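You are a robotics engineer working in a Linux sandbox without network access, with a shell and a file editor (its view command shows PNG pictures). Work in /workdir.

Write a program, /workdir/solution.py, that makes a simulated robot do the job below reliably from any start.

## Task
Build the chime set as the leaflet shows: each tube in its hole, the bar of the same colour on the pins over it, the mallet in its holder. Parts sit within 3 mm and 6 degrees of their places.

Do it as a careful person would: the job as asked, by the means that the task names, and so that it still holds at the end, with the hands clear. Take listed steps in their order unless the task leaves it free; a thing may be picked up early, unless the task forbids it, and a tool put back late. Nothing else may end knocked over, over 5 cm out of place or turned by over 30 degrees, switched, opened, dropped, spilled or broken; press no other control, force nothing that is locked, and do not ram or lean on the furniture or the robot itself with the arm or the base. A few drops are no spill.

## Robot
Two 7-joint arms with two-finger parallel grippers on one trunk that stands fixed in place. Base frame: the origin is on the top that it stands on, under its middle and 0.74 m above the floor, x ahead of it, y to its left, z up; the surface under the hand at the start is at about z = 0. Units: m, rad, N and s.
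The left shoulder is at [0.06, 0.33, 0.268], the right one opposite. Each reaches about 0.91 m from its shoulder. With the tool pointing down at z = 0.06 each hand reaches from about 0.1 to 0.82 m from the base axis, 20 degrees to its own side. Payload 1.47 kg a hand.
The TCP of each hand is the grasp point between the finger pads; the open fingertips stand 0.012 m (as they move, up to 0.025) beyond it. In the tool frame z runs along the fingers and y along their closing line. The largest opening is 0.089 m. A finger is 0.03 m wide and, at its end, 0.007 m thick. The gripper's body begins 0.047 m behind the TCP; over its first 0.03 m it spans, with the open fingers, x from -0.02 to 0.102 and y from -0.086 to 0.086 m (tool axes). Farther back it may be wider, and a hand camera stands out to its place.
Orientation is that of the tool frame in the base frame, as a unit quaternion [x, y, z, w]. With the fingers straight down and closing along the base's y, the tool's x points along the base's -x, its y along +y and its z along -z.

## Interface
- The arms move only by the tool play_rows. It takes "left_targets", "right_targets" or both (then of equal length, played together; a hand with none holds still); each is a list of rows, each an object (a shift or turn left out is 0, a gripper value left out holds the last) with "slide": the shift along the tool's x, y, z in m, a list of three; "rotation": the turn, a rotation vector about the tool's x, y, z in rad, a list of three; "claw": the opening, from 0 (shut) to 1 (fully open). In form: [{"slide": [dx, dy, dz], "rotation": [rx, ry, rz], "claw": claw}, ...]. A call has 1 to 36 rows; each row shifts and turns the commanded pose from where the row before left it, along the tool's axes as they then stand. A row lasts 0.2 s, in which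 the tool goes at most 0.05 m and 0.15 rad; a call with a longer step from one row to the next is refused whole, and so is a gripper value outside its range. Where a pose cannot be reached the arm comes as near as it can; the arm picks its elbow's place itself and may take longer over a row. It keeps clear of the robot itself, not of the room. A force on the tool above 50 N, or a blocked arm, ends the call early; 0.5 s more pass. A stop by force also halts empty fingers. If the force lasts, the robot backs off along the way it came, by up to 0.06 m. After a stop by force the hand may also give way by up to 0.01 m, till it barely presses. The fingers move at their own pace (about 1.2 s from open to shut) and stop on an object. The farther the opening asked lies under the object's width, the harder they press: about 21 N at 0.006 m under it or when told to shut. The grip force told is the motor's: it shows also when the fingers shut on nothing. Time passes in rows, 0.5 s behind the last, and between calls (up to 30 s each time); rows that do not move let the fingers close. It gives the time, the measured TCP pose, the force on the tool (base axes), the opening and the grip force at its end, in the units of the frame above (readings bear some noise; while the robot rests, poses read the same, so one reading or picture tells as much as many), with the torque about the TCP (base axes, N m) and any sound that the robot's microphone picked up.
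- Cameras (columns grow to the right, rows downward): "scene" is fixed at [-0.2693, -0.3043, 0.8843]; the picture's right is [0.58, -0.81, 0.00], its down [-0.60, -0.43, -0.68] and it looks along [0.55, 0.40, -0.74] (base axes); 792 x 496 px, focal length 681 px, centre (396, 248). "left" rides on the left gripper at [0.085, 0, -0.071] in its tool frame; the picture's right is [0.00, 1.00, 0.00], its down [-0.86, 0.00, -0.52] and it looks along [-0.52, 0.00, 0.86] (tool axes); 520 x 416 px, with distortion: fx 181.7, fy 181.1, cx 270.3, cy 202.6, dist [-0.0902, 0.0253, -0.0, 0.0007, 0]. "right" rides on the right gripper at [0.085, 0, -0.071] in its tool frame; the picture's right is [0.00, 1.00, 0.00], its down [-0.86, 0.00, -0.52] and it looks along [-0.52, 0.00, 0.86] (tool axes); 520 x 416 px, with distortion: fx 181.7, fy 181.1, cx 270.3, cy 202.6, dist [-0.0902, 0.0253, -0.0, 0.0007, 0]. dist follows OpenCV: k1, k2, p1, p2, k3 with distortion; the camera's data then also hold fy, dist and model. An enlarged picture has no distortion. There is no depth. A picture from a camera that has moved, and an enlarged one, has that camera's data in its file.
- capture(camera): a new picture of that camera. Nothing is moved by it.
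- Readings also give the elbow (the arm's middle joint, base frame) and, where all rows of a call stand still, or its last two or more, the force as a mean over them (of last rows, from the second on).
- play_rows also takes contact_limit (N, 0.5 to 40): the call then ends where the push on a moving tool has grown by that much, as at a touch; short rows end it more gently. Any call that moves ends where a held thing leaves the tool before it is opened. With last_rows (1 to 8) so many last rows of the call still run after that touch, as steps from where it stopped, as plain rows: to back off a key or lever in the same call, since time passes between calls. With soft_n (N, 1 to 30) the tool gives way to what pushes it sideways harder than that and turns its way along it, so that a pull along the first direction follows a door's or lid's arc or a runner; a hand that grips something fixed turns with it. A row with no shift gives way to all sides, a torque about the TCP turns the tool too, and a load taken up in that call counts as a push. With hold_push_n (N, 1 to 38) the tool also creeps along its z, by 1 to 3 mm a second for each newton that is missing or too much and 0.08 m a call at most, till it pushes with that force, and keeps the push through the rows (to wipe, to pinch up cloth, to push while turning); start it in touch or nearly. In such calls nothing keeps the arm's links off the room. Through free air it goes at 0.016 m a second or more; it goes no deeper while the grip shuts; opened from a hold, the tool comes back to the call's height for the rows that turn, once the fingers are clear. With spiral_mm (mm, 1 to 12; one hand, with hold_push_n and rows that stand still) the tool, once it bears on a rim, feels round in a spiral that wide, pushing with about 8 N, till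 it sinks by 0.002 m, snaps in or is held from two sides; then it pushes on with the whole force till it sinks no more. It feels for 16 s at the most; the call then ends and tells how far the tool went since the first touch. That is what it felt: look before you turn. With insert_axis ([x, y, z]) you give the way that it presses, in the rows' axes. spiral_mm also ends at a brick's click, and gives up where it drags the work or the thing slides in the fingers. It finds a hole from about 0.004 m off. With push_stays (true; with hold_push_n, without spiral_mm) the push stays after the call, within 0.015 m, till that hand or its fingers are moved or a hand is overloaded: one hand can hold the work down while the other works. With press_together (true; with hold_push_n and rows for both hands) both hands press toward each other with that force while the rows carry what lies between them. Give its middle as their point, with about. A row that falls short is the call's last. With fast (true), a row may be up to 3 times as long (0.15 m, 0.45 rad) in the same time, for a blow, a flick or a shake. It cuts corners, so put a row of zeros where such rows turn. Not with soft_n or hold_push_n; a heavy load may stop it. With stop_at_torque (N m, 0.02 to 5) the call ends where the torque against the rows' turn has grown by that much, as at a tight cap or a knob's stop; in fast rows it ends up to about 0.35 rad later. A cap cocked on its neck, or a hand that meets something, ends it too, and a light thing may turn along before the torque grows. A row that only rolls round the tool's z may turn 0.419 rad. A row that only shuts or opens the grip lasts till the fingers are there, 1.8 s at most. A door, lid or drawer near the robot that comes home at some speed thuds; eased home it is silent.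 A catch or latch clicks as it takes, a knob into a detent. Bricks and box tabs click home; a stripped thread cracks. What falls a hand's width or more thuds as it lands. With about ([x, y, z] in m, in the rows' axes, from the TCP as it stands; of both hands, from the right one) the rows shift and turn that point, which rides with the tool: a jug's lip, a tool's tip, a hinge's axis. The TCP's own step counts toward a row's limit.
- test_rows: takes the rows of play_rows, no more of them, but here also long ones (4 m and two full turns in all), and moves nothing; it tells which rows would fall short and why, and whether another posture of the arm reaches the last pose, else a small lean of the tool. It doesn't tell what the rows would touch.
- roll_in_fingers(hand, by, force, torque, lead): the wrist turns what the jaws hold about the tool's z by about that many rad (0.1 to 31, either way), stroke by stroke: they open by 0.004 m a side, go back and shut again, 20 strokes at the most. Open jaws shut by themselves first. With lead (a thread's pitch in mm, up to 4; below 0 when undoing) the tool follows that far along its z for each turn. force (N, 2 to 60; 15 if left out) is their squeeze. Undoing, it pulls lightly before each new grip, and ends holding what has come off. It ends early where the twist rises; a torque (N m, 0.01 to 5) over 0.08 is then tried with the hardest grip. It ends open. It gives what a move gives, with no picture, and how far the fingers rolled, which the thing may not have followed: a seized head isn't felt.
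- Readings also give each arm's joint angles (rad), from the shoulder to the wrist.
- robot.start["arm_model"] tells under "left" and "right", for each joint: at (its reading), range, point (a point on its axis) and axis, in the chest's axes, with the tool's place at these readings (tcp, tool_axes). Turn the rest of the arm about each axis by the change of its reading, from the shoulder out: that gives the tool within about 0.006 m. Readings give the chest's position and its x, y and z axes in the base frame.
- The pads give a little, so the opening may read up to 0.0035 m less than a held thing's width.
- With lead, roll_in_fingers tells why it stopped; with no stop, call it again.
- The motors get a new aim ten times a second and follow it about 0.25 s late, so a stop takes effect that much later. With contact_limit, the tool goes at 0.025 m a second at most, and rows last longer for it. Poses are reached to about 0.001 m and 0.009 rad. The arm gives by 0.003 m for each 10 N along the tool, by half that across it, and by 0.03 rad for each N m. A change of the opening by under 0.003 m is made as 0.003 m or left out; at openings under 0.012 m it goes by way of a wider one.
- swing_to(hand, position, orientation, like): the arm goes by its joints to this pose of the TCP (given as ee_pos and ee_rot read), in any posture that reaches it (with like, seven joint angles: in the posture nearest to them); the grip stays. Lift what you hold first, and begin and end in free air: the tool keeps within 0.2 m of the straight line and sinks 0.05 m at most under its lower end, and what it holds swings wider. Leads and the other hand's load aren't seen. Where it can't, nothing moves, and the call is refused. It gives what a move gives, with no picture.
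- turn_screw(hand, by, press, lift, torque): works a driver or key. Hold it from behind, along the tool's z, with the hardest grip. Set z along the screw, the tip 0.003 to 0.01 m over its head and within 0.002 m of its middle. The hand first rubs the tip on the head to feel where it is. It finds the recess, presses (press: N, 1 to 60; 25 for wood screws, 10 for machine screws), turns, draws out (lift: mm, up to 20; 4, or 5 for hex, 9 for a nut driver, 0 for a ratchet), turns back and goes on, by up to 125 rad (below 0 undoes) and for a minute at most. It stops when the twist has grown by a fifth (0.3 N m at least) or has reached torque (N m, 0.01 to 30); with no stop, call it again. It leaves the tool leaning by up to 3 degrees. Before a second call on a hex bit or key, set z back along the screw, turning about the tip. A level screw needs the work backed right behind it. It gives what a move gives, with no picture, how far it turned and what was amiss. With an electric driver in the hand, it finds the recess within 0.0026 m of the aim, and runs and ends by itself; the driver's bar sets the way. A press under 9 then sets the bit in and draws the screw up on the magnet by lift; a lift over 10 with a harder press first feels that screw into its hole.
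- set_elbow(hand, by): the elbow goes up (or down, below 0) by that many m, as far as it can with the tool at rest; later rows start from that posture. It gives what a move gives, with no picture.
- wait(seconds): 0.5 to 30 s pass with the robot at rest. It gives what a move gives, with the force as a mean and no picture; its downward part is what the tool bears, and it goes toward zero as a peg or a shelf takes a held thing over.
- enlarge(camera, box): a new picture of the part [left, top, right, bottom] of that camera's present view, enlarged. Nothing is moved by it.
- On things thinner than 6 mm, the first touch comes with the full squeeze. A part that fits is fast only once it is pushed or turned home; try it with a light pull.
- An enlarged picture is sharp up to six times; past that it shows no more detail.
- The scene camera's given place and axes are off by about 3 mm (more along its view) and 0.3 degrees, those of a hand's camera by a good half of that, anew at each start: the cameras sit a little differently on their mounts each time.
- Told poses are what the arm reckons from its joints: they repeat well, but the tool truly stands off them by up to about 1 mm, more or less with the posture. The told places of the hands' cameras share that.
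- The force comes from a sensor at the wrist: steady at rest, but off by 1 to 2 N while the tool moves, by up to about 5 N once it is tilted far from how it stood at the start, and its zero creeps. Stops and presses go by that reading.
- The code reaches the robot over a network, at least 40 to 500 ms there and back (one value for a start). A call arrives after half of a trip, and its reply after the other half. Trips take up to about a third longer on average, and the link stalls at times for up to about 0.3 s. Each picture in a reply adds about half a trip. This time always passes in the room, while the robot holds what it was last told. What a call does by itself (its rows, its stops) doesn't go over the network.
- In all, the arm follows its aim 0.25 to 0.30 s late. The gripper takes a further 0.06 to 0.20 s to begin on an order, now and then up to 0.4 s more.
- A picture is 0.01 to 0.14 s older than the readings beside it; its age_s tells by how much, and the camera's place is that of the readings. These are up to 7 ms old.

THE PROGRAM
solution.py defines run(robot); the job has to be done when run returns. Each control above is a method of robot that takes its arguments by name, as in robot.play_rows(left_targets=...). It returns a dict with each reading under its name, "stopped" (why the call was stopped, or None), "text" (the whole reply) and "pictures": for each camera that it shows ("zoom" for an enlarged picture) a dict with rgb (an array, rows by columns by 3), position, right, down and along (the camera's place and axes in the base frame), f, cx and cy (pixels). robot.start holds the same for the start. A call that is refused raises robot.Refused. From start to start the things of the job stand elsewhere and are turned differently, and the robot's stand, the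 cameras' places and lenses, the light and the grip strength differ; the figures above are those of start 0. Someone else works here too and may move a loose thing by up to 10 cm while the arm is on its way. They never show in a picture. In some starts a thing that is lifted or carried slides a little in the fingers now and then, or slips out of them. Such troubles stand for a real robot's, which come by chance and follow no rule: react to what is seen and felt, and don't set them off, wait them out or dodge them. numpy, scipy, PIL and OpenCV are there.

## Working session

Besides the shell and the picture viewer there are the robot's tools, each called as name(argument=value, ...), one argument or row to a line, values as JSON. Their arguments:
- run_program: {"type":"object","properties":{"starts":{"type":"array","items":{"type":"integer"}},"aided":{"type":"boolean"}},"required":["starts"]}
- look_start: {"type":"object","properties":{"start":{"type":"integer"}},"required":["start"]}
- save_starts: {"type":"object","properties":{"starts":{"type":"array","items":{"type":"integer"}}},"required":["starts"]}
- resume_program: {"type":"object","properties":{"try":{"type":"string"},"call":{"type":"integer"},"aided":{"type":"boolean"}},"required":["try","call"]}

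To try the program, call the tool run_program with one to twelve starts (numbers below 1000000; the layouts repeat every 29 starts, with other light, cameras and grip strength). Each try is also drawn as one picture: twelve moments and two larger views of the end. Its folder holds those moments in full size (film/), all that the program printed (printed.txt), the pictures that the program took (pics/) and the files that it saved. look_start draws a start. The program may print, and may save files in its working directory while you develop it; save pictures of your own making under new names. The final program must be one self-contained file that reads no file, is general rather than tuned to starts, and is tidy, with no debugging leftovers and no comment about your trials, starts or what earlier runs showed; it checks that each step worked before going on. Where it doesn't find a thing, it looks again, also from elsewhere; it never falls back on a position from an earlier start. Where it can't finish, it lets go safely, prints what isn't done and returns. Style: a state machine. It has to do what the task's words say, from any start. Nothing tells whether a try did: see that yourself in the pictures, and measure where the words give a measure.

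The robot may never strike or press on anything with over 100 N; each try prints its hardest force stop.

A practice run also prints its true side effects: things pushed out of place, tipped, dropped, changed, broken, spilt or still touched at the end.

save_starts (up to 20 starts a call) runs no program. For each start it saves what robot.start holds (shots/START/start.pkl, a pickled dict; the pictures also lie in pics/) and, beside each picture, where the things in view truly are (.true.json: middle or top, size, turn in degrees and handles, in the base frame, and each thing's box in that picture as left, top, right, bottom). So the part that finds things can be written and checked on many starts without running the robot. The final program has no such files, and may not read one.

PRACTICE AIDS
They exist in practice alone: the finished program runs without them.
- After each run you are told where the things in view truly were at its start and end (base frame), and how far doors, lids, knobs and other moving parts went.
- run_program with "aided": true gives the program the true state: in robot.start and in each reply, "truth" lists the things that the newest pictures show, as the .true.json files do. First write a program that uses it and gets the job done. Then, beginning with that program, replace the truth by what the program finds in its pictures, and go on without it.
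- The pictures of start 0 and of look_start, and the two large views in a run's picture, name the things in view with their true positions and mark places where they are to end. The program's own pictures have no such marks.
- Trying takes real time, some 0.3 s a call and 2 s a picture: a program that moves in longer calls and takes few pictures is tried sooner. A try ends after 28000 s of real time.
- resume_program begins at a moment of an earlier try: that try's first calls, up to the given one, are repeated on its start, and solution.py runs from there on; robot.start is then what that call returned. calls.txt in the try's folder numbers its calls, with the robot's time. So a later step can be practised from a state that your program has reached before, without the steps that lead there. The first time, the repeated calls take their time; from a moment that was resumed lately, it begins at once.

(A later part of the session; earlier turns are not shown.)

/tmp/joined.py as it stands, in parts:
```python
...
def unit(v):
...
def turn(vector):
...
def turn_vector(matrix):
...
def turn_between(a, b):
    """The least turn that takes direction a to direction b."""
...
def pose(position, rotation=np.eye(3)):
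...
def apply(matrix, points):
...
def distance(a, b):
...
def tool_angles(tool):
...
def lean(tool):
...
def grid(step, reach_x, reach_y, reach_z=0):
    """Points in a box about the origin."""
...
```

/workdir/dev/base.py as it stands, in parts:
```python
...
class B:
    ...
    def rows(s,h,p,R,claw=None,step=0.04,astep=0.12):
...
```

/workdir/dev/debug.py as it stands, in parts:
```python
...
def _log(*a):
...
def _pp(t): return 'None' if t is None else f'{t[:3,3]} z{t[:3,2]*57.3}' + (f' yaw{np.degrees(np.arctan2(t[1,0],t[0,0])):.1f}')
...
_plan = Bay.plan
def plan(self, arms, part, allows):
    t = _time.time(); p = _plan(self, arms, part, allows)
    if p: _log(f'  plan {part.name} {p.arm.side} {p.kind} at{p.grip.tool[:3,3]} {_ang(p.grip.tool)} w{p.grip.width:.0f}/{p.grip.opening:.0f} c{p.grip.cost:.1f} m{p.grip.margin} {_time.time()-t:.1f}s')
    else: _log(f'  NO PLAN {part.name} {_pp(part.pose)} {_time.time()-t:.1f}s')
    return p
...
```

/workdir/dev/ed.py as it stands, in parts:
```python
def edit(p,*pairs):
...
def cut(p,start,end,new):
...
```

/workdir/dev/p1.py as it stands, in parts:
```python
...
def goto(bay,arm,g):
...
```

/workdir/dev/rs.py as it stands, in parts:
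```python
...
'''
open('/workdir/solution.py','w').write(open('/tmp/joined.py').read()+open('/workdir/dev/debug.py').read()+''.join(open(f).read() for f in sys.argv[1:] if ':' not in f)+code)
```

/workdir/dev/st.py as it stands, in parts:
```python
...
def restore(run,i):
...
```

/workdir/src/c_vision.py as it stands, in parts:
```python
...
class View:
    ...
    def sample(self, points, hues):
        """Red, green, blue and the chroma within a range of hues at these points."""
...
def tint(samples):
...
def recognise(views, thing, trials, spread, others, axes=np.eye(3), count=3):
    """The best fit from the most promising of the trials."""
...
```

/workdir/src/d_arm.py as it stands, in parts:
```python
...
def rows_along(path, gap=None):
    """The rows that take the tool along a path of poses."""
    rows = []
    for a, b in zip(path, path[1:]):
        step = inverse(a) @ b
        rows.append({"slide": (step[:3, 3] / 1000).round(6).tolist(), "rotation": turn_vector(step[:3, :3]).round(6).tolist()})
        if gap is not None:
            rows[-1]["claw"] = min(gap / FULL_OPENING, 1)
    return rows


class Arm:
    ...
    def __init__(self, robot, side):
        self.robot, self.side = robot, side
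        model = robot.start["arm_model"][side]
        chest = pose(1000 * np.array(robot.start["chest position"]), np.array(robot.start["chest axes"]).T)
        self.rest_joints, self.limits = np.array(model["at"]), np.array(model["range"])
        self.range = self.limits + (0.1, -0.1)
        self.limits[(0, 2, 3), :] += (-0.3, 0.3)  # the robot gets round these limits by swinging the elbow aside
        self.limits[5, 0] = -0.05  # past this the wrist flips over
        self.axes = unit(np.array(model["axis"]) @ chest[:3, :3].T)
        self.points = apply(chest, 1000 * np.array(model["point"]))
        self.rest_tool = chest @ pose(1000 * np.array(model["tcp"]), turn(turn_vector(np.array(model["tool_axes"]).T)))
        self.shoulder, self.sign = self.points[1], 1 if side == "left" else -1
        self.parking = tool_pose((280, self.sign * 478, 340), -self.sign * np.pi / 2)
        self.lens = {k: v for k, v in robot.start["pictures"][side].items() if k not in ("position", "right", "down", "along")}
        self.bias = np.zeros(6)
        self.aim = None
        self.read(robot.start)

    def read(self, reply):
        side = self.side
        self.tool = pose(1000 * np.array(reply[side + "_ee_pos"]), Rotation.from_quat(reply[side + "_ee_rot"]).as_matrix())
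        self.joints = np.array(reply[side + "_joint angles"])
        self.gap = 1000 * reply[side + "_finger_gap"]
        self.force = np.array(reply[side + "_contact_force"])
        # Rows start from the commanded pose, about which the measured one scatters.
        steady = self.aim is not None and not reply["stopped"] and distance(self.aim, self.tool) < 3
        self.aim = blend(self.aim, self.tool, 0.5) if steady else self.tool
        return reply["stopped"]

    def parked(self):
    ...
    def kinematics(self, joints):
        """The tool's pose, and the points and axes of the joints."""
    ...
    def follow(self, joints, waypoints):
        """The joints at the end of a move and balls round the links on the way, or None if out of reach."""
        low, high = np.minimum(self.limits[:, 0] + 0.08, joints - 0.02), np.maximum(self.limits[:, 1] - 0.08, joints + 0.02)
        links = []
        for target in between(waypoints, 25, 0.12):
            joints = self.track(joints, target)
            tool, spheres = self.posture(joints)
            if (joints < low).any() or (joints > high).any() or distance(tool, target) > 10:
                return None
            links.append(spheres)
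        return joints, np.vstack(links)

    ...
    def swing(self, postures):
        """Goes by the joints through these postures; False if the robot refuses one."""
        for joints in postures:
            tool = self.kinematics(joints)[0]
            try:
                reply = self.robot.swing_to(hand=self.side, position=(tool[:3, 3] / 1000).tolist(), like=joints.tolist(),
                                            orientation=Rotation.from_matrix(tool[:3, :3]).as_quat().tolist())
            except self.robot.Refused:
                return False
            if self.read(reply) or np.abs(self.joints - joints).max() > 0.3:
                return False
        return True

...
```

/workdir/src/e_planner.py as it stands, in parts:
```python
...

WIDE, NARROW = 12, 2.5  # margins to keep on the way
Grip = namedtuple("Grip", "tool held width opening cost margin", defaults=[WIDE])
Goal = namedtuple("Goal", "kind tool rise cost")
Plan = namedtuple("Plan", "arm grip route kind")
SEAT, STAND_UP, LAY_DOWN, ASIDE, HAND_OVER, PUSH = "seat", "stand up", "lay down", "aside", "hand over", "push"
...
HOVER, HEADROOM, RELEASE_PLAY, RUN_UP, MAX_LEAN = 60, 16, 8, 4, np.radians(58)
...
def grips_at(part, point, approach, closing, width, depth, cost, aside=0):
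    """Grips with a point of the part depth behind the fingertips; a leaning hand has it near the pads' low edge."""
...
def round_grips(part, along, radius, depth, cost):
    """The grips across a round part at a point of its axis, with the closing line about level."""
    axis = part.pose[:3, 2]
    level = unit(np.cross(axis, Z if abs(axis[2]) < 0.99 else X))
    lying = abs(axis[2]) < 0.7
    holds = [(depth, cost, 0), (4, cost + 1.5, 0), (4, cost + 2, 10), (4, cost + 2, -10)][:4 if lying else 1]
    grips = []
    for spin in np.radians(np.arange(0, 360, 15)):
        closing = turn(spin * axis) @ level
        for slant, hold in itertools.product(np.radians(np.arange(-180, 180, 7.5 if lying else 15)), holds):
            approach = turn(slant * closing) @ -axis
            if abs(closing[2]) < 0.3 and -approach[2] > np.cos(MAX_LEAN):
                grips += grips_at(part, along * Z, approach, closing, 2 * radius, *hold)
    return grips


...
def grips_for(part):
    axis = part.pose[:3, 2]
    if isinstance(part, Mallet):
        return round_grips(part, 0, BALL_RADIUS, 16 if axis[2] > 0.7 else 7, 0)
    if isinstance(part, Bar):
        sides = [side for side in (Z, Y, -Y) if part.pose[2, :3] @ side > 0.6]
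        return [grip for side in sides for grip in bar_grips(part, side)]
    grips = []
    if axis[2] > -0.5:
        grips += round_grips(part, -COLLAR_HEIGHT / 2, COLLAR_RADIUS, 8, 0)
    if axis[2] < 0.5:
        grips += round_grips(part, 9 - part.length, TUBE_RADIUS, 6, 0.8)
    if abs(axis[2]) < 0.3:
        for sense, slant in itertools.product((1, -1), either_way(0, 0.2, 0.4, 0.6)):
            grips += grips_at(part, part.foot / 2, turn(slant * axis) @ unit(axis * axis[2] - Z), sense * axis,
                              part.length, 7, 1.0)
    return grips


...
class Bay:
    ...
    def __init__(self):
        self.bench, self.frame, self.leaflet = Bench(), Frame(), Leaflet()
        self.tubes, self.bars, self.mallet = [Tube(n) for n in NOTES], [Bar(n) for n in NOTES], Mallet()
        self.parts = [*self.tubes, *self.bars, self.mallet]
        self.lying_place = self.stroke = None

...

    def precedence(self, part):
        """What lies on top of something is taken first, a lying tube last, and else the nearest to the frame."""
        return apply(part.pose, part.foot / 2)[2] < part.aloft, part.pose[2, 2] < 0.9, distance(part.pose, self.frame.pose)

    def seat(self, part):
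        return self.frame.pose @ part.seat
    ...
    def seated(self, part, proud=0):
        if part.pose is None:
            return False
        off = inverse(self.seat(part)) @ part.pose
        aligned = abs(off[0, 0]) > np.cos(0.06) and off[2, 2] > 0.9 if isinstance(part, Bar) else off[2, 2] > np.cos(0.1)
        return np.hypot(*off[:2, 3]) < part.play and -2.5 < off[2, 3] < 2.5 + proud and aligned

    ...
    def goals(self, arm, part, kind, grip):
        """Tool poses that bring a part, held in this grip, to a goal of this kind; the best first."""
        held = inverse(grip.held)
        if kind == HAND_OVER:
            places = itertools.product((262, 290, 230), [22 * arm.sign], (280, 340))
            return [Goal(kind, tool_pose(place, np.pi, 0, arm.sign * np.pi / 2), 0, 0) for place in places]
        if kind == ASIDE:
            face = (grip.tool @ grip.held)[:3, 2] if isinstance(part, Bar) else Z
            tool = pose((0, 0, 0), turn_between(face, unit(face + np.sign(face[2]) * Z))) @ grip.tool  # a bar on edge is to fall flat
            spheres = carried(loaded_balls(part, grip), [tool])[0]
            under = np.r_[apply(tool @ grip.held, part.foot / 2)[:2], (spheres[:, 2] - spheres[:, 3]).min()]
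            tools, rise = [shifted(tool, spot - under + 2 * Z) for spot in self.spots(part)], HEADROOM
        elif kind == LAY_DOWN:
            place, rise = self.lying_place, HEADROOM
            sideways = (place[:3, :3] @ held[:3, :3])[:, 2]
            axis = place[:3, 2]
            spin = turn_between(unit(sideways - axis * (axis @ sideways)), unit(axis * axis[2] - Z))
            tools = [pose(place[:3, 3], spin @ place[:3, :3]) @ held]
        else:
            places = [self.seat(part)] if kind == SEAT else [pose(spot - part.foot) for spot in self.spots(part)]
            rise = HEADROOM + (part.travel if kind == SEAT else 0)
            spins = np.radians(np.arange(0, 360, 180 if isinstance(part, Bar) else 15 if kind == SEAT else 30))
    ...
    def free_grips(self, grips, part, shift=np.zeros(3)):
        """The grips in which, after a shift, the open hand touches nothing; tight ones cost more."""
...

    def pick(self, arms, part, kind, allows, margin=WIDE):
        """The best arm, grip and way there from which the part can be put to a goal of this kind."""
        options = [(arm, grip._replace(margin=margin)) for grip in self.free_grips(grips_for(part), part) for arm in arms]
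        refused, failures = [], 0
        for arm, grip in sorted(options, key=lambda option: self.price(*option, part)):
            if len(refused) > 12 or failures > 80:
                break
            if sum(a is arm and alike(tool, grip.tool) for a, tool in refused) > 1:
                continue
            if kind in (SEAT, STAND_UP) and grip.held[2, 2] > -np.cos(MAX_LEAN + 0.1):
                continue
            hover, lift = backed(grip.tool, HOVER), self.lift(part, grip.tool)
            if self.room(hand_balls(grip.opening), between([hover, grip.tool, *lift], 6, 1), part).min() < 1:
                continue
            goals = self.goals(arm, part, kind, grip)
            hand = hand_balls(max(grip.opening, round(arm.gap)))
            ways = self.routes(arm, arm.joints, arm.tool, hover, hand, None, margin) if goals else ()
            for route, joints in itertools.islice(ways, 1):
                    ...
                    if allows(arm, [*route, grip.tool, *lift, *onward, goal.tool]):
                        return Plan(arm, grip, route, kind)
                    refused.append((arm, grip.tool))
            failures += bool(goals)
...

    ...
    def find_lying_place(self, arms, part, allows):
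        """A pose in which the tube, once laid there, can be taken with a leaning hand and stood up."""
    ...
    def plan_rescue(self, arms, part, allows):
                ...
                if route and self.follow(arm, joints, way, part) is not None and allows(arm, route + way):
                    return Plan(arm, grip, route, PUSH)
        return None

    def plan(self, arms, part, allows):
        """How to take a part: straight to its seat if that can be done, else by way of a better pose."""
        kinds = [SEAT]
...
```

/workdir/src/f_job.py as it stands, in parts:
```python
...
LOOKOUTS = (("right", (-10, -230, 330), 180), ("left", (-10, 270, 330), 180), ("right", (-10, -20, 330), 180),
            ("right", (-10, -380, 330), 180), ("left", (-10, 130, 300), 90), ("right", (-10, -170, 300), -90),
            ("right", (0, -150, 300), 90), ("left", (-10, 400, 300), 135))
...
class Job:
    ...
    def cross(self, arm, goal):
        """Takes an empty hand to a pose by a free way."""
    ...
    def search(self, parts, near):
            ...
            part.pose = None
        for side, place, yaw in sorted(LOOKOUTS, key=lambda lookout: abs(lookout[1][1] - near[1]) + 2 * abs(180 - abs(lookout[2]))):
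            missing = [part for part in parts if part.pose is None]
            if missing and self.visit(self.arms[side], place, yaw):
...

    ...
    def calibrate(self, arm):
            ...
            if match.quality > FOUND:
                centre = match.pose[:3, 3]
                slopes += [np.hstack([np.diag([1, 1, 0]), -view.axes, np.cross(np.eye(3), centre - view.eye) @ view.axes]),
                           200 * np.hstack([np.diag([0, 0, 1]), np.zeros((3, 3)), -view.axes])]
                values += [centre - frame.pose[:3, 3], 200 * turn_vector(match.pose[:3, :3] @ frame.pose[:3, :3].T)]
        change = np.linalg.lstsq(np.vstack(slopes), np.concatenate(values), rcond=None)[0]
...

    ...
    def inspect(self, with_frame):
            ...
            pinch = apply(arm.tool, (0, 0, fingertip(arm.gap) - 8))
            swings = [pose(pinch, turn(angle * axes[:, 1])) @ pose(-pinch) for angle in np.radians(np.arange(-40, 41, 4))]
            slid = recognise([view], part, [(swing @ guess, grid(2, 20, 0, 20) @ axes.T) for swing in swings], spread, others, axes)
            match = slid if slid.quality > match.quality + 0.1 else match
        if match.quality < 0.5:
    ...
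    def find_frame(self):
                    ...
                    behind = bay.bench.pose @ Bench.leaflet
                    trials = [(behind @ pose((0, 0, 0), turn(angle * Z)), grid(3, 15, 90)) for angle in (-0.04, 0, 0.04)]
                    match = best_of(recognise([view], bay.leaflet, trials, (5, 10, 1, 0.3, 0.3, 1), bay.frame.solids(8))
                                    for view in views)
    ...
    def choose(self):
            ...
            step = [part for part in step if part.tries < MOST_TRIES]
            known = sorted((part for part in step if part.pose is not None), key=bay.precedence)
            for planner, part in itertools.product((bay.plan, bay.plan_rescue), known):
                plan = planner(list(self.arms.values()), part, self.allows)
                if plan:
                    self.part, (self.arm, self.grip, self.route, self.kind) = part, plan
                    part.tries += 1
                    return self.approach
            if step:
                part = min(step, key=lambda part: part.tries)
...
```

```bash
cd /workdir; cat src/c_vision.py; cat dev/ed.py; cat mk.sh; awk 'length>120 {print FILENAME": "FNR": "length}' src/*.py
```

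```text
# ---------------------------------------------------------------- pictures

Match = namedtuple("Match", "pose quality seen")
NO_MATCH = Match(None, 0.0, 0)


class View:
    """A picture with its camera; bias is the shift and turn from the camera's told pose to its true one."""

    def __init__(self, picture, bias=np.zeros(6), blinds=()):
        axes = Rotation.from_matrix(np.array([picture[k] for k in ("right", "down", "along")]).T).as_matrix()
        self.eye, self.axes = 1000 * np.array(picture["position"]) + axes @ bias[:3], axes @ turn(bias[3:])
        self.focal = np.array([picture["f"], picture.get("fy", picture["f"])])
        self.centre = np.array([picture["cx"], picture["cy"]]) - 0.5
        self.distortion = picture.get("dist", (0, 0))[:2]
        self.rgb = cv2.GaussianBlur(np.asarray(picture["rgb"], np.float32), (0, 0), 0.8)
        self.size = np.array(self.rgb.shape[1::-1])
        self.blinds = list(blinds)
        self.layers = {}

    def project(self, points):
        local = (points - self.eye) @ self.axes
        flat = np.clip(local[..., :2] / np.maximum(local[..., 2:], 1), -3, 3)
        square = (flat ** 2).sum(-1, keepdims=True)
        return flat * (1 + square * (self.distortion[0] + square * self.distortion[1])) * self.focal + self.centre

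    def shows(self, points, border=3):
        pixels = self.project(points)
        return ((pixels > border) & (pixels < self.size - 1 - border)).all(-1)

    def sample(self, points, hues):
        """Red, green, blue and the chroma within a range of hues at these points."""
        if hues not in self.layers:
            hue, saturation, value = cv2.split(cv2.cvtColor(self.rgb, cv2.COLOR_RGB2HSV))
            outside = np.abs((hue - sum(hues) / 2 + 180) % 360 - 180) - (hues[1] - hues[0]) / 2
            self.layers[hues] = np.dstack([self.rgb, saturation * value * np.clip(0.5 - outside / 4, 0, 1)])
        pixels = self.project(points).astype(np.float32)
        return cv2.remap(self.layers[hues], pixels, None, cv2.INTER_LINEAR, borderMode=cv2.BORDER_REPLICATE)

    def edges(self, thing, at, others):
        """The thing's visible edge points at a pose, with their normals across the line of sight."""
        edges = moved_edges(at, np.vstack(thing.outline(apply(inverse(at), self.eye))))
        covered = hidden(self.eye, edges[:, :3], placed(at, thing.body) + self.blinds + others)
        edges = edges[~covered & self.shows(edges[:, :3])]
        normals = unit(np.cross(edges[:, 3:6], edges[:, :3] - self.eye))
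        normals *= np.sign((normals * edges[:, 6:9]).sum(1, keepdims=True))
        return edges[:, :3], normals, edges[:, 9].astype(int)

    def pixel_size(self, points):
        return np.linalg.norm(points - self.eye, axis=-1) / self.focal[0]


def tint(samples):
    return samples[..., 3] / (samples[..., :3].max(-1) + 20)


def contrast(inside, outside, kinds):
    """The colour step across edges, and how well (-1 to 1) it is of the kind expected."""
    change = outside - inside
    step = np.sqrt((change[..., :3] ** 2).sum(-1))
    level = (inside[..., :3] + outside[..., :3]).sum(-1) / 6 + 25
    plain, lighter = np.minimum(step / level / 0.35, 1), change[..., :3].sum(-1) / level / 0.7
    tinted = np.maximum(-change[..., 3] / level / 0.2, plain * np.clip(6 * tint(inside), 0.4, 0.6))
    return step, np.clip(np.choose(kinds[:, None], [plain, lighter, -lighter, tinted]), -1, 1)


def outline_scores(view, thing, at, shifts, others):
    """For each shift of a pose, how much contrast the thing's outline meets in the picture."""
    points, normals, kinds = view.edges(thing, at, others)
    if len(points) < 12:
        return np.zeros(len(shifts))
    across = (np.maximum(1.5 * view.pixel_size(points), 1.5)[:, None] * normals)[:, None]
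    points = points[:, None] + shifts
    _, fits = contrast(view.sample(points - across, thing.hues), view.sample(points + across, thing.hues), kinds)
    weights = np.where(kinds == ANY, 0.5, 1)
    return weights @ (fits * view.shows(points)) / (weights.sum() + 10)


def seek(views, thing, trials, others, count):
    """Trials are poses, each with shifts to try; gives the few poses at which the outline meets most contrast."""
    ranked = []
    for at, shifts in trials:
        scores = sum(outline_scores(view, thing, at, shifts, others) for view in views)
        ranked.append((scores.max(), shifted(at, shifts[scores.argmax()])))
    return [at for score, at in sorted(ranked, key=lambda entry: -entry[0])[:count] if score > 0]


def find_edges(view, hues, points, normals, kinds, reach):
    """How far along its normal each edge point finds its edge, and how surely."""
    pitch = np.maximum(reach / 10, 0.6 * view.pixel_size(points))
    steps = np.arange(-13, 14)
    profile = view.sample(points[:, None] + (normals * pitch[:, None])[:, None] * steps[:, None], hues)
    pairs = (profile[:, 1:] + profile[:, :-1]) / 2
    step, fits = contrast(pairs[:, :-3], pairs[:, 3:], kinds)
    before, peak, after = step[:, :-2], step[:, 1:-1], step[:, 2:]
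    sure = np.where((peak >= before) & (peak > after) & (peak > 5), np.maximum(fits[:, 1:-1], 0), 0)
    offsets = (steps[3:-3] + 0.5 * (before - after) / np.minimum(before - 2 * peak + after, -1e-6)) * pitch[:, None]
    offsets = np.where(sure > 0, offsets, 0)
    width = np.maximum(reach, 3 * pitch)[:, None]
    best = (sure * peak ** 0.3 * np.exp(-(offsets / width) ** 2)).argmax(1)
    rows = np.arange(len(points))
    return offsets[rows, best], sure[rows, best]


def sightings(view, thing, at, others, reach):
    """For each edge point in a picture: place, normal, kind, offset to its edge, sureness, noise and tint inside."""
    points, normals, kinds = view.edges(thing, at, others)
    if len(points) < 12:
        return None
    size = view.pixel_size(points)
    inside = view.sample((points - normals * np.maximum(2 * size, 1.5)[:, None])[None], thing.hues)[0]
    return (points, normals, kinds, *find_edges(view, thing.hues, points, normals, kinds, reach),
            0.1 + 0.5 * size, tint(inside))


def fit(views, thing, start, spread, reach, others, axes=np.eye(3)):
    """Draws the outline onto the pictures' edges, from a pose that is right to about reach.

    spread tells how far the pose may stray from start: three shifts and three turns (degrees) in axes.
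    """
    scale = np.kron(np.eye(2), axes.T) / np.r_[spread[:3], np.radians(spread[3:])][:, None]
    prior = scale.T @ scale
    at = start
    for share in (1, 0.7, 0.5, 0.3, 0.2, 0.1, 0.1):
        seen = [sightings(view, thing, at, others, max(share * reach, 0.8)) for view in views]
        if not any(seen):
            return NO_MATCH
        points, normals, kinds, offsets, sure, noise, tints = map(np.concatenate, zip(*filter(None, seen)))
        slopes = np.hstack([normals, np.cross(points - at[:3, 3], normals)])
        stray = np.r_[at[:3, 3] - start[:3, 3], turn_vector(at[:3, :3] @ start[:3, :3].T)]
        change = np.zeros(6)
        for softness in (0.5, 0.25, 0.12, 0.06, 0.03):
            misses = (offsets - slopes @ change) / (noise + softness * share * reach)
            weights = sure / (1 + misses ** 2) ** 1.5 / (2 * noise) ** 2
            change = np.linalg.solve(slopes.T @ (weights[:, None] * slopes) + prior,
                                     slopes.T @ (weights * offsets) - prior @ stray)
        at = pose(at[:3, 3] + change[:3], turn(change[3:]) @ at[:3, :3])
    agree = np.minimum(2 * sure, 1) * (np.abs(offsets - slopes @ change) < 2.5 * noise)
    weights = np.where(kinds == ANY, 0.5, 1)
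    whole = np.vstack(thing.outline(apply(inverse(at), views[0].eye)))
    least = thing.least_share * (whole[:, 9] != ANY).sum() * (1 + len(views)) / 2
    coloured = min((tints[kinds == TINT] > 0.06).mean() / 0.3, 1) if TINT in kinds else 1
    return Match(at, (0.5 + coloured / 2) * (weights @ agree) / (max(weights.sum(), least) + 3), len(points))


def best_of(matches):
    return max(matches, key=lambda match: match.quality, default=NO_MATCH)


def recognise(views, thing, trials, spread, others, axes=np.eye(3), count=3):
    """The best fit from the most promising of the trials."""
    return best_of(fit(views, thing, at, spread, 3 + views[0].pixel_size(at[:3, 3]), others, axes)
                   for at in seek(views, thing, trials, others, count))


def lettering(view, bar):
    """How much the middle of a bar's visible face has thin strokes that are whiter than the face round them."""
    white = view.sample(apply(bar.pose, grid(0.5, 12, 10)).reshape(49, 41, 3), bar.hues)[..., :3].min(-1)
    ground = ndimage.grey_opening(white, 11)
    return np.percentile(((white - ground) / (ground + 10))[8:-8, 6:-6], 95)


def patches(view, hues, centre, reach):
    """Points about the centre, at its height, where a patch of these hues stands out; the strongest first."""
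    cells = centre + grid(3, reach, reach).reshape(2 * (reach // 3) + 1, -1, 3)
    plan = (tint(view.sample(cells, hues)) * view.shows(cells)) ** 2
    near, wide = cv2.GaussianBlur(plan, (0, 0), 2.5), cv2.GaussianBlur(plan, (0, 0), 4)
    flanks = [np.roll(wide, step, (0, 1)) + np.roll(wide, np.negative(step), (0, 1))
              for step in ((13, 0), (0, 13), (9, 9), (9, -9))]
    strength = near - 0.25 * np.max(flanks, 0) - 0.25 * np.mean(flanks, 0)
    peaks = (strength == cv2.dilate(strength, np.ones((11, 11)))) & (strength > 0.002)
    return cells[peaks][np.argsort(-strength[peaks])]


def streaks(views, hues, least, centre, known, screens):
    """Clouds of points about the centre, outside the known solids, that pass a tint in all views which show them.

    Each is given by its middle, its direction and its length; the strongest come first.
    """
    cells = (centre * (1, 1, 0) + 88 * Z + grid(4, 180, 220, 88)).reshape(91, 111, -1, 3)
    tints = np.array([tint(view.sample(cells.reshape(91, -1, 3), hues)) for view in views]).reshape(-1, *cells.shape[:3])
    some = (tints > least).sum(0) >= 2
    points = cells[some]
    shown = np.array([view.shows(points) & ~hidden(view.eye, points, screens + view.blinds) for view in views])
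    levels = np.where(shown, np.log(np.maximum(tints[:, some] - least, 0) + 0.01), 0).sum(0)
    free = clearance(as_balls(points), known) > 0
    strength = np.zeros(some.shape)
    strength[some] = np.exp(levels / np.maximum(shown.sum(0), 1)) * free * (shown.sum(0) >= 2) * shown.mean(0) ** 0.5
    strength = ndimage.gaussian_filter(strength, 0.7)
    while strength.max() > 0.04:
        labels = ndimage.label(strength > strength.max() / 2)[0]
        cloud = labels == labels.flat[strength.argmax()]
        if cloud.sum() > 8:
            points, weights = cells[cloud], strength[cloud] ** 2
            direction = np.linalg.eigh(np.cov(points.T, aweights=weights))[1][:, 2]
            yield np.average(points, 0, weights), direction, np.ptp(points @ direction)
        strength[ndimage.binary_dilation(cloud, iterations=3)] = 0


def edit(p,*pairs):
    p='/workdir/'+p; s=open(p).read()
    for a,b in pairs:
        assert s.count(a)>=1,(p,a)
        s=s.replace(a,b)
    open(p,'w').write(s)
def cut(p,start,end,new):
    p='/workdir/'+p; s=open(p).read(); a=s.index(start); b=s.index(end,a) if end else len(s); open(p,'w').write(s[:a]+new+s[b:])
#!/bin/sh
cd /workdir
if [ "$1" = clean ]; then cat src/[a-y]_*.py > solution.py; else cat src/[a-y]_*.py dev/debug.py > solution.py; fi
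python3 -m py_compile solution.py && rm -rf __pycache__ && wc -l solution.py
src/c_vision.py: 181: 121
src/d_arm.py: 20: 127
src/d_arm.py: 42: 127
src/d_arm.py: 49: 123
src/d_arm.py: 97: 124
src/d_arm.py: 143: 121
src/e_planner.py: 245: 123
src/e_planner.py: 260: 121
src/e_planner.py: 350: 134
src/e_planner.py: 413: 122
src/f_job.py: 107: 132
src/f_job.py: 146: 123
src/f_job.py: 169: 122
src/f_job.py: 170: 132
src/f_job.py: 213: 121
```

```bash
cd /workdir/dev; cp -r ../src /tmp/src_029; cat > /tmp/e.py <<'E'
import sys; sys.path.insert(0,'/workdir/dev')
from ed import *
edit('src/e_planner.py',
("""    grips = []
    for spin in np.radians(np.arange(0, 360, 15)):
        closing = turn(spin * axis) @ level
        for slant, hold in itertools.product(np.radians(np.arange(-180, 180, 7.5 if lying else 15)), holds):
            approach = turn(slant * closing) @ -axis
            if abs(closing[2]) < 0.3 and -approach[2] > np.cos(MAX_LEAN):
                grips += grips_at(part, along * Z, approach, closing, 2 * radius, *hold)
    return grips
""","""    angles, grips = np.radians(np.arange(0, 360, 7.5 if lying else 15)), []
    for spin, slant in itertools.product(angles, angles):
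        closing = turn(spin * axis) @ level
        approach = turn(slant * closing) @ axis
        if abs(closing[2]) < 0.4 and -approach[2] > np.cos(MAX_LEAN):
            for hold in holds:
                grips += grips_at(part, along * Z, approach, closing, 2 * radius, *hold)
    return grips
"""),
("""WIDE, NARROW = 12, 2.5  # margins to keep on the way
""","""WIDE, NARROW = 12, 2.5  # margins to keep on the way
LEVELS = ((WIDE, 5), (WIDE, np.inf), (NARROW, np.inf))  # from easy to hard: the margin, and the most a grip may cost
"""),
("""Plan = namedtuple("Plan", "arm grip route kind")""","""Plan = namedtuple("Plan", "part arm grip route kind")"""),
("""    def precedence(self, part):
        \"\"\"What lies on top of something is taken first, a lying tube last, and else the nearest to the frame.\"\"\"
        return apply(part.pose, part.foot / 2)[2] < part.aloft, part.pose[2, 2] < 0.9, distance(part.pose, self.frame.pose)

""",""),
("""        aligned = abs(off[0, 0]) > np.cos(0.06) and off[2, 2] > 0.9 if isinstance(part, Bar) else off[2, 2] > np.cos(0.1)
""","""        if isinstance(part, Bar):
            aligned = abs(off[0, 0]) > np.cos(0.06) and off[2, 2] > 0.9
        else:
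            aligned = off[2, 2] > np.cos(0.1)
"""),
("""        if kind == ASIDE:
            face = (grip.tool @ grip.held)[:3, 2] if isinstance(part, Bar) else Z
            tool = pose((0, 0, 0), turn_between(face, unit(face + np.sign(face[2]) * Z))) @ grip.tool  # a bar on edge is to fall flat
""","""        if kind == ASIDE:  # a bar on edge is leaned, so that it falls flat when let go
            face = (grip.tool @ grip.held)[:3, 2] if isinstance(part, Bar) else Z
            tool = pose((0, 0, 0), turn_between(face, unit(face + np.sign(face[2]) * Z))) @ grip.tool
"""),
("""    def pick(self, arms, part, kind, allows, margin=WIDE):
        \"\"\"The best arm, grip and way there from which the part can be put to a goal of this kind.\"\"\"
        options = [(arm, grip._replace(margin=margin)) for grip in self.free_grips(grips_for(part), part) for arm in arms]
""","""    def pick(self, arms, part, kind, allows, margin=WIDE, limit=np.inf):
        \"\"\"The best arm, grip and way there from which the part can be put to a goal of this kind.\"\"\"
        grips = self.free_grips([grip for grip in grips_for(part) if grip.cost < limit], part)
        options = [(arm, grip._replace(margin=margin)) for grip in grips if grip.cost < limit for arm in arms]
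"""),
("return Plan(arm, grip, route, kind)","return Plan(part, arm, grip, route, kind)"),
("return Plan(arm, grip, route, PUSH)","return Plan(part, arm, grip, route, PUSH)"),
)
cut('src/e_planner.py',"    def plan(self, arms, part, allows):",None,'''    def plan(self, arms, part, allows, level):
        """How to take a part: straight to its seat if that can be done, else by way of a better pose."""
        kinds = [SEAT]
        if isinstance(part, Tube):
            kinds = [SEAT, STAND_UP, LAY_DOWN][0 if part.pose[2, 2] > 0.9 else 1:]
        for kind in kinds:
            if kind == LAY_DOWN and level == LEVELS[0]:
                self.lying_places[part] = self.find_lying_place(arms, part, allows)
            if kind != LAY_DOWN or self.lying_places[part] is not None:
                plan = self.pick(arms, part, kind, allows, *level)
                if plan:
                    return plan
        return None

    def next_plan(self, arms, parts, allows):
        """Which of the parts to take next, and how.

        What lies on top of something comes first; then easy ways go before hard ones, upright parts
        before lying ones, and those near the frame before the others.
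        """
        planners = [functools.partial(self.plan, level=level) for level in LEVELS] + [self.plan_rescue]
        parts = sorted(parts, key=lambda part: (part.pose[2, 2] < 0.9, distance(part.pose, self.frame.pose)))
        on_top = [part for part in parts if apply(part.pose, part.foot / 2)[2] > part.aloft]
        for some in (on_top, [part for part in parts if part not in on_top]):
            for planner, part in itertools.product(planners, some):
                plan = planner(arms, part, allows)
                if plan:
                    return plan
        return None


''')
edit('src/e_planner.py',("self.lying_place = self.stroke = None","self.lying_places, self.stroke = {}, None"),
("place, rise = self.lying_place, HEADROOM","place, rise = self.lying_places[part], HEADROOM"))
edit('src/f_job.py',
("""            known = sorted((part for part in step if part.pose is not None), key=bay.precedence)
            for planner, part in itertools.product((bay.plan, bay.plan_rescue), known):
                plan = planner(list(self.arms.values()), part, self.allows)
                if plan:
                    self.part, (self.arm, self.grip, self.route, self.kind) = part, plan
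                    part.tries += 1
                    return self.approach
""","""            known = [part for part in step if part.pose is not None]
            plan = bay.next_plan(list(self.arms.values()), known, self.allows)
            if plan:
                self.part, self.arm, self.grip, self.route, self.kind = plan
                self.part.tries += 1
                return self.approach
"""),
("""        for side, place, yaw in sorted(LOOKOUTS, key=lambda lookout: abs(lookout[1][1] - near[1]) + 2 * abs(180 - abs(lookout[2]))):
""","""        lookouts = sorted(LOOKOUTS, key=lambda lookout: abs(lookout[1][1] - near[1]) + 2 * (180 - abs(lookout[2])))
        for side, place, yaw in lookouts:
"""),
("""                centre = match.pose[:3, 3]
                slopes += [np.hstack([np.diag([1, 1, 0]), -view.axes, np.cross(np.eye(3), centre - view.eye) @ view.axes]),
""","""                centre = match.pose[:3, 3]
                lever = np.cross(np.eye(3), centre - view.eye)
                slopes += [np.hstack([np.diag([1, 1, 0]), -view.axes, lever @ view.axes]),
"""),
("""            swings = [pose(pinch, turn(angle * axes[:, 1])) @ pose(-pinch) for angle in np.radians(np.arange(-40, 41, 4))]
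            slid = recognise([view], part, [(swing @ guess, grid(2, 20, 0, 20) @ axes.T) for swing in swings], spread, others, axes)
""","""            trials = [(pose(pinch, turn(angle * axes[:, 1])) @ pose(-pinch) @ guess, grid(2, 20, 0, 20) @ axes.T)
                      for angle in np.radians(np.arange(-40, 41, 4))]
            slid = recognise([view], part, trials, spread, others, axes)
"""),
("""                    trials = [(behind @ pose((0, 0, 0), turn(angle * Z)), grid(3, 15, 90)) for angle in (-0.04, 0, 0.04)]
""","""                    trials = [(behind @ pose((0, 0, 0), turn(yaw * Z)), grid(3, 15, 90)) for yaw in (-0.04, 0, 0.04)]
"""))
edit('src/d_arm.py',
("""        rows.append({"slide": (step[:3, 3] / 1000).round(6).tolist(), "rotation": turn_vector(step[:3, :3]).round(6).tolist()})
""","""        rows.append({"slide": (step[:3, 3] / 1000).round(6).tolist(),
                     "rotation": turn_vector(step[:3, :3]).round(6).tolist()})
"""),
("""        self.lens = {k: v for k, v in robot.start["pictures"][side].items() if k not in ("position", "right", "down", "along")}
""","""        self.lens = robot.start["pictures"][side]
"""),
("""        self.tool = pose(1000 * np.array(reply[side + "_ee_pos"]), Rotation.from_quat(reply[side + "_ee_rot"]).as_matrix())
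""","""        rotation = Rotation.from_quat(reply[side + "_ee_rot"]).as_matrix()
        self.tool = pose(1000 * np.array(reply[side + "_ee_pos"]), rotation)
"""),
("""        low, high = np.minimum(self.limits[:, 0] + 0.08, joints - 0.02), np.maximum(self.limits[:, 1] - 0.08, joints + 0.02)
""","""        low = np.minimum(self.limits[:, 0] + 0.08, joints - 0.02)
        high = np.maximum(self.limits[:, 1] - 0.08, joints + 0.02)
"""),
("""            tool = self.kinematics(joints)[0]
            try:
                reply = self.robot.swing_to(hand=self.side, position=(tool[:3, 3] / 1000).tolist(), like=joints.tolist(),
                                            orientation=Rotation.from_matrix(tool[:3, :3]).as_quat().tolist())
""","""            tool = self.kinematics(joints)[0]
            place, quaternion = (tool[:3, 3] / 1000).tolist(), Rotation.from_matrix(tool[:3, :3]).as_quat().tolist()
            try:
                reply = self.robot.swing_to(hand=self.side, position=place, orientation=quaternion,
                                            like=joints.tolist())
"""))
edit('src/c_vision.py',
("""    tints = np.array([tint(view.sample(cells.reshape(91, -1, 3), hues)) for view in views]).reshape(-1, *cells.shape[:3])
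""","""    tints = np.array([tint(view.sample(cells.reshape(91, -1, 3), hues)).reshape(cells.shape[:3]) for view in views])
"""))
edit('dev/debug.py',("""def plan(self, arms, part, allows):
    t = _time.time(); p = _plan(self, arms, part, allows)""","""def plan(self, arms, part, allows, level):
    t = _time.time(); p = _plan(self, arms, part, allows, level)"""),
("""    else: _log(f'  NO PLAN {part.name} {_pp(part.pose)}""","""    else: _log(f'  {"NO PLAN" if level != LEVELS[0] else "no easy plan"} {part.name} {_pp(part.pose)}"""))
E
python /tmp/e.py; cd ..; awk 'length>120 {print FILENAME": "FNR": "length}' src/*.py; grep -n "plan\b\|plan(" dev/sm.sh dev/rs.py dev/slip.py | head; cat dev/sm.sh; cd dev; cat > q3.py <<'E'
from st import *
from p1 import goto
bay,arms,V,S=restore('29.109',4)
part=bay.tubes[4]; A=list(arms.values())
t=time.time()
al=lambda a,w:all(o is a or o.parked() or goto(bay,o,o.parking) for o in A) and not (a.side=='right' and lean(w[-1])<3 and any(lean(x)>0.9 for x in w))
p=bay.next_plan(A,[part],al)
print(p.arm.side,p.kind,p.grip.tool[:3,3],np.degrees(tool_angles(p.grip.tool)),p.grip.cost,p.grip.margin,time.time()-t)
bay,arms,V,S=restore('29.109',8); A=list(arms.values())
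t=time.time()
p=bay.next_plan(A,bay.bars[:4],al)
print(p.part.name,p.arm.side,p.kind,p.grip.tool[:3,3],np.degrees(tool_angles(p.grip.tool)),p.grip.cost,p.grip.margin,time.time()-t)
E
python q3.py
```

```text
dev/sm.sh:6:/ plan | NO PLAN|NO TRAVEL|HUNTED/{gsub(/array|  +/," "); printf "\n%s", substr($0,1,150); next}
#!/bin/sh
grep -vE "^\[[ 0-9]*\] +(fit|goal)" $1/log.txt | awk '
/ play /{ if ($0 ~ /stopped/ && $0 !~ /as much as was asked/) {sub(/.*q\[[^]]*\] /,""); printf " <%s>", substr($0,1,90)} else if ($0 ~ /stopped/) printf "!"; next}
/ HUNT /{next}
/ VERIFY | LETTER |EMULATED/{sub(/^\[[ 0-9]*\] +/,""); printf " {%s}", $0; next}
/ plan | NO PLAN|NO TRAVEL|HUNTED/{gsub(/array|  +/," "); printf "\n%s", substr($0,1,150); next}
/NOT ALLOWED/{printf "x"; next}
/elbow/{next}
/^\[[ 0-9]*\] [A-Z_]+/{sub(/^\[[ 0-9]*\] /,""); printf " %s", tolower($1); next}
END{print ""}'
right lay down [ 401.47 -123.23   34.47] [35.99  2.61  7.48] 3.3640749818664117 12 7.23339581489563
green bar left seat [285.91 363.71  44.64] [179.91   0.05   0.07] 1.6915707336982988 12 0.9034099578857422
```

```bash
cd /workdir; ./mk.sh
```

```text
1930 solution.py
```

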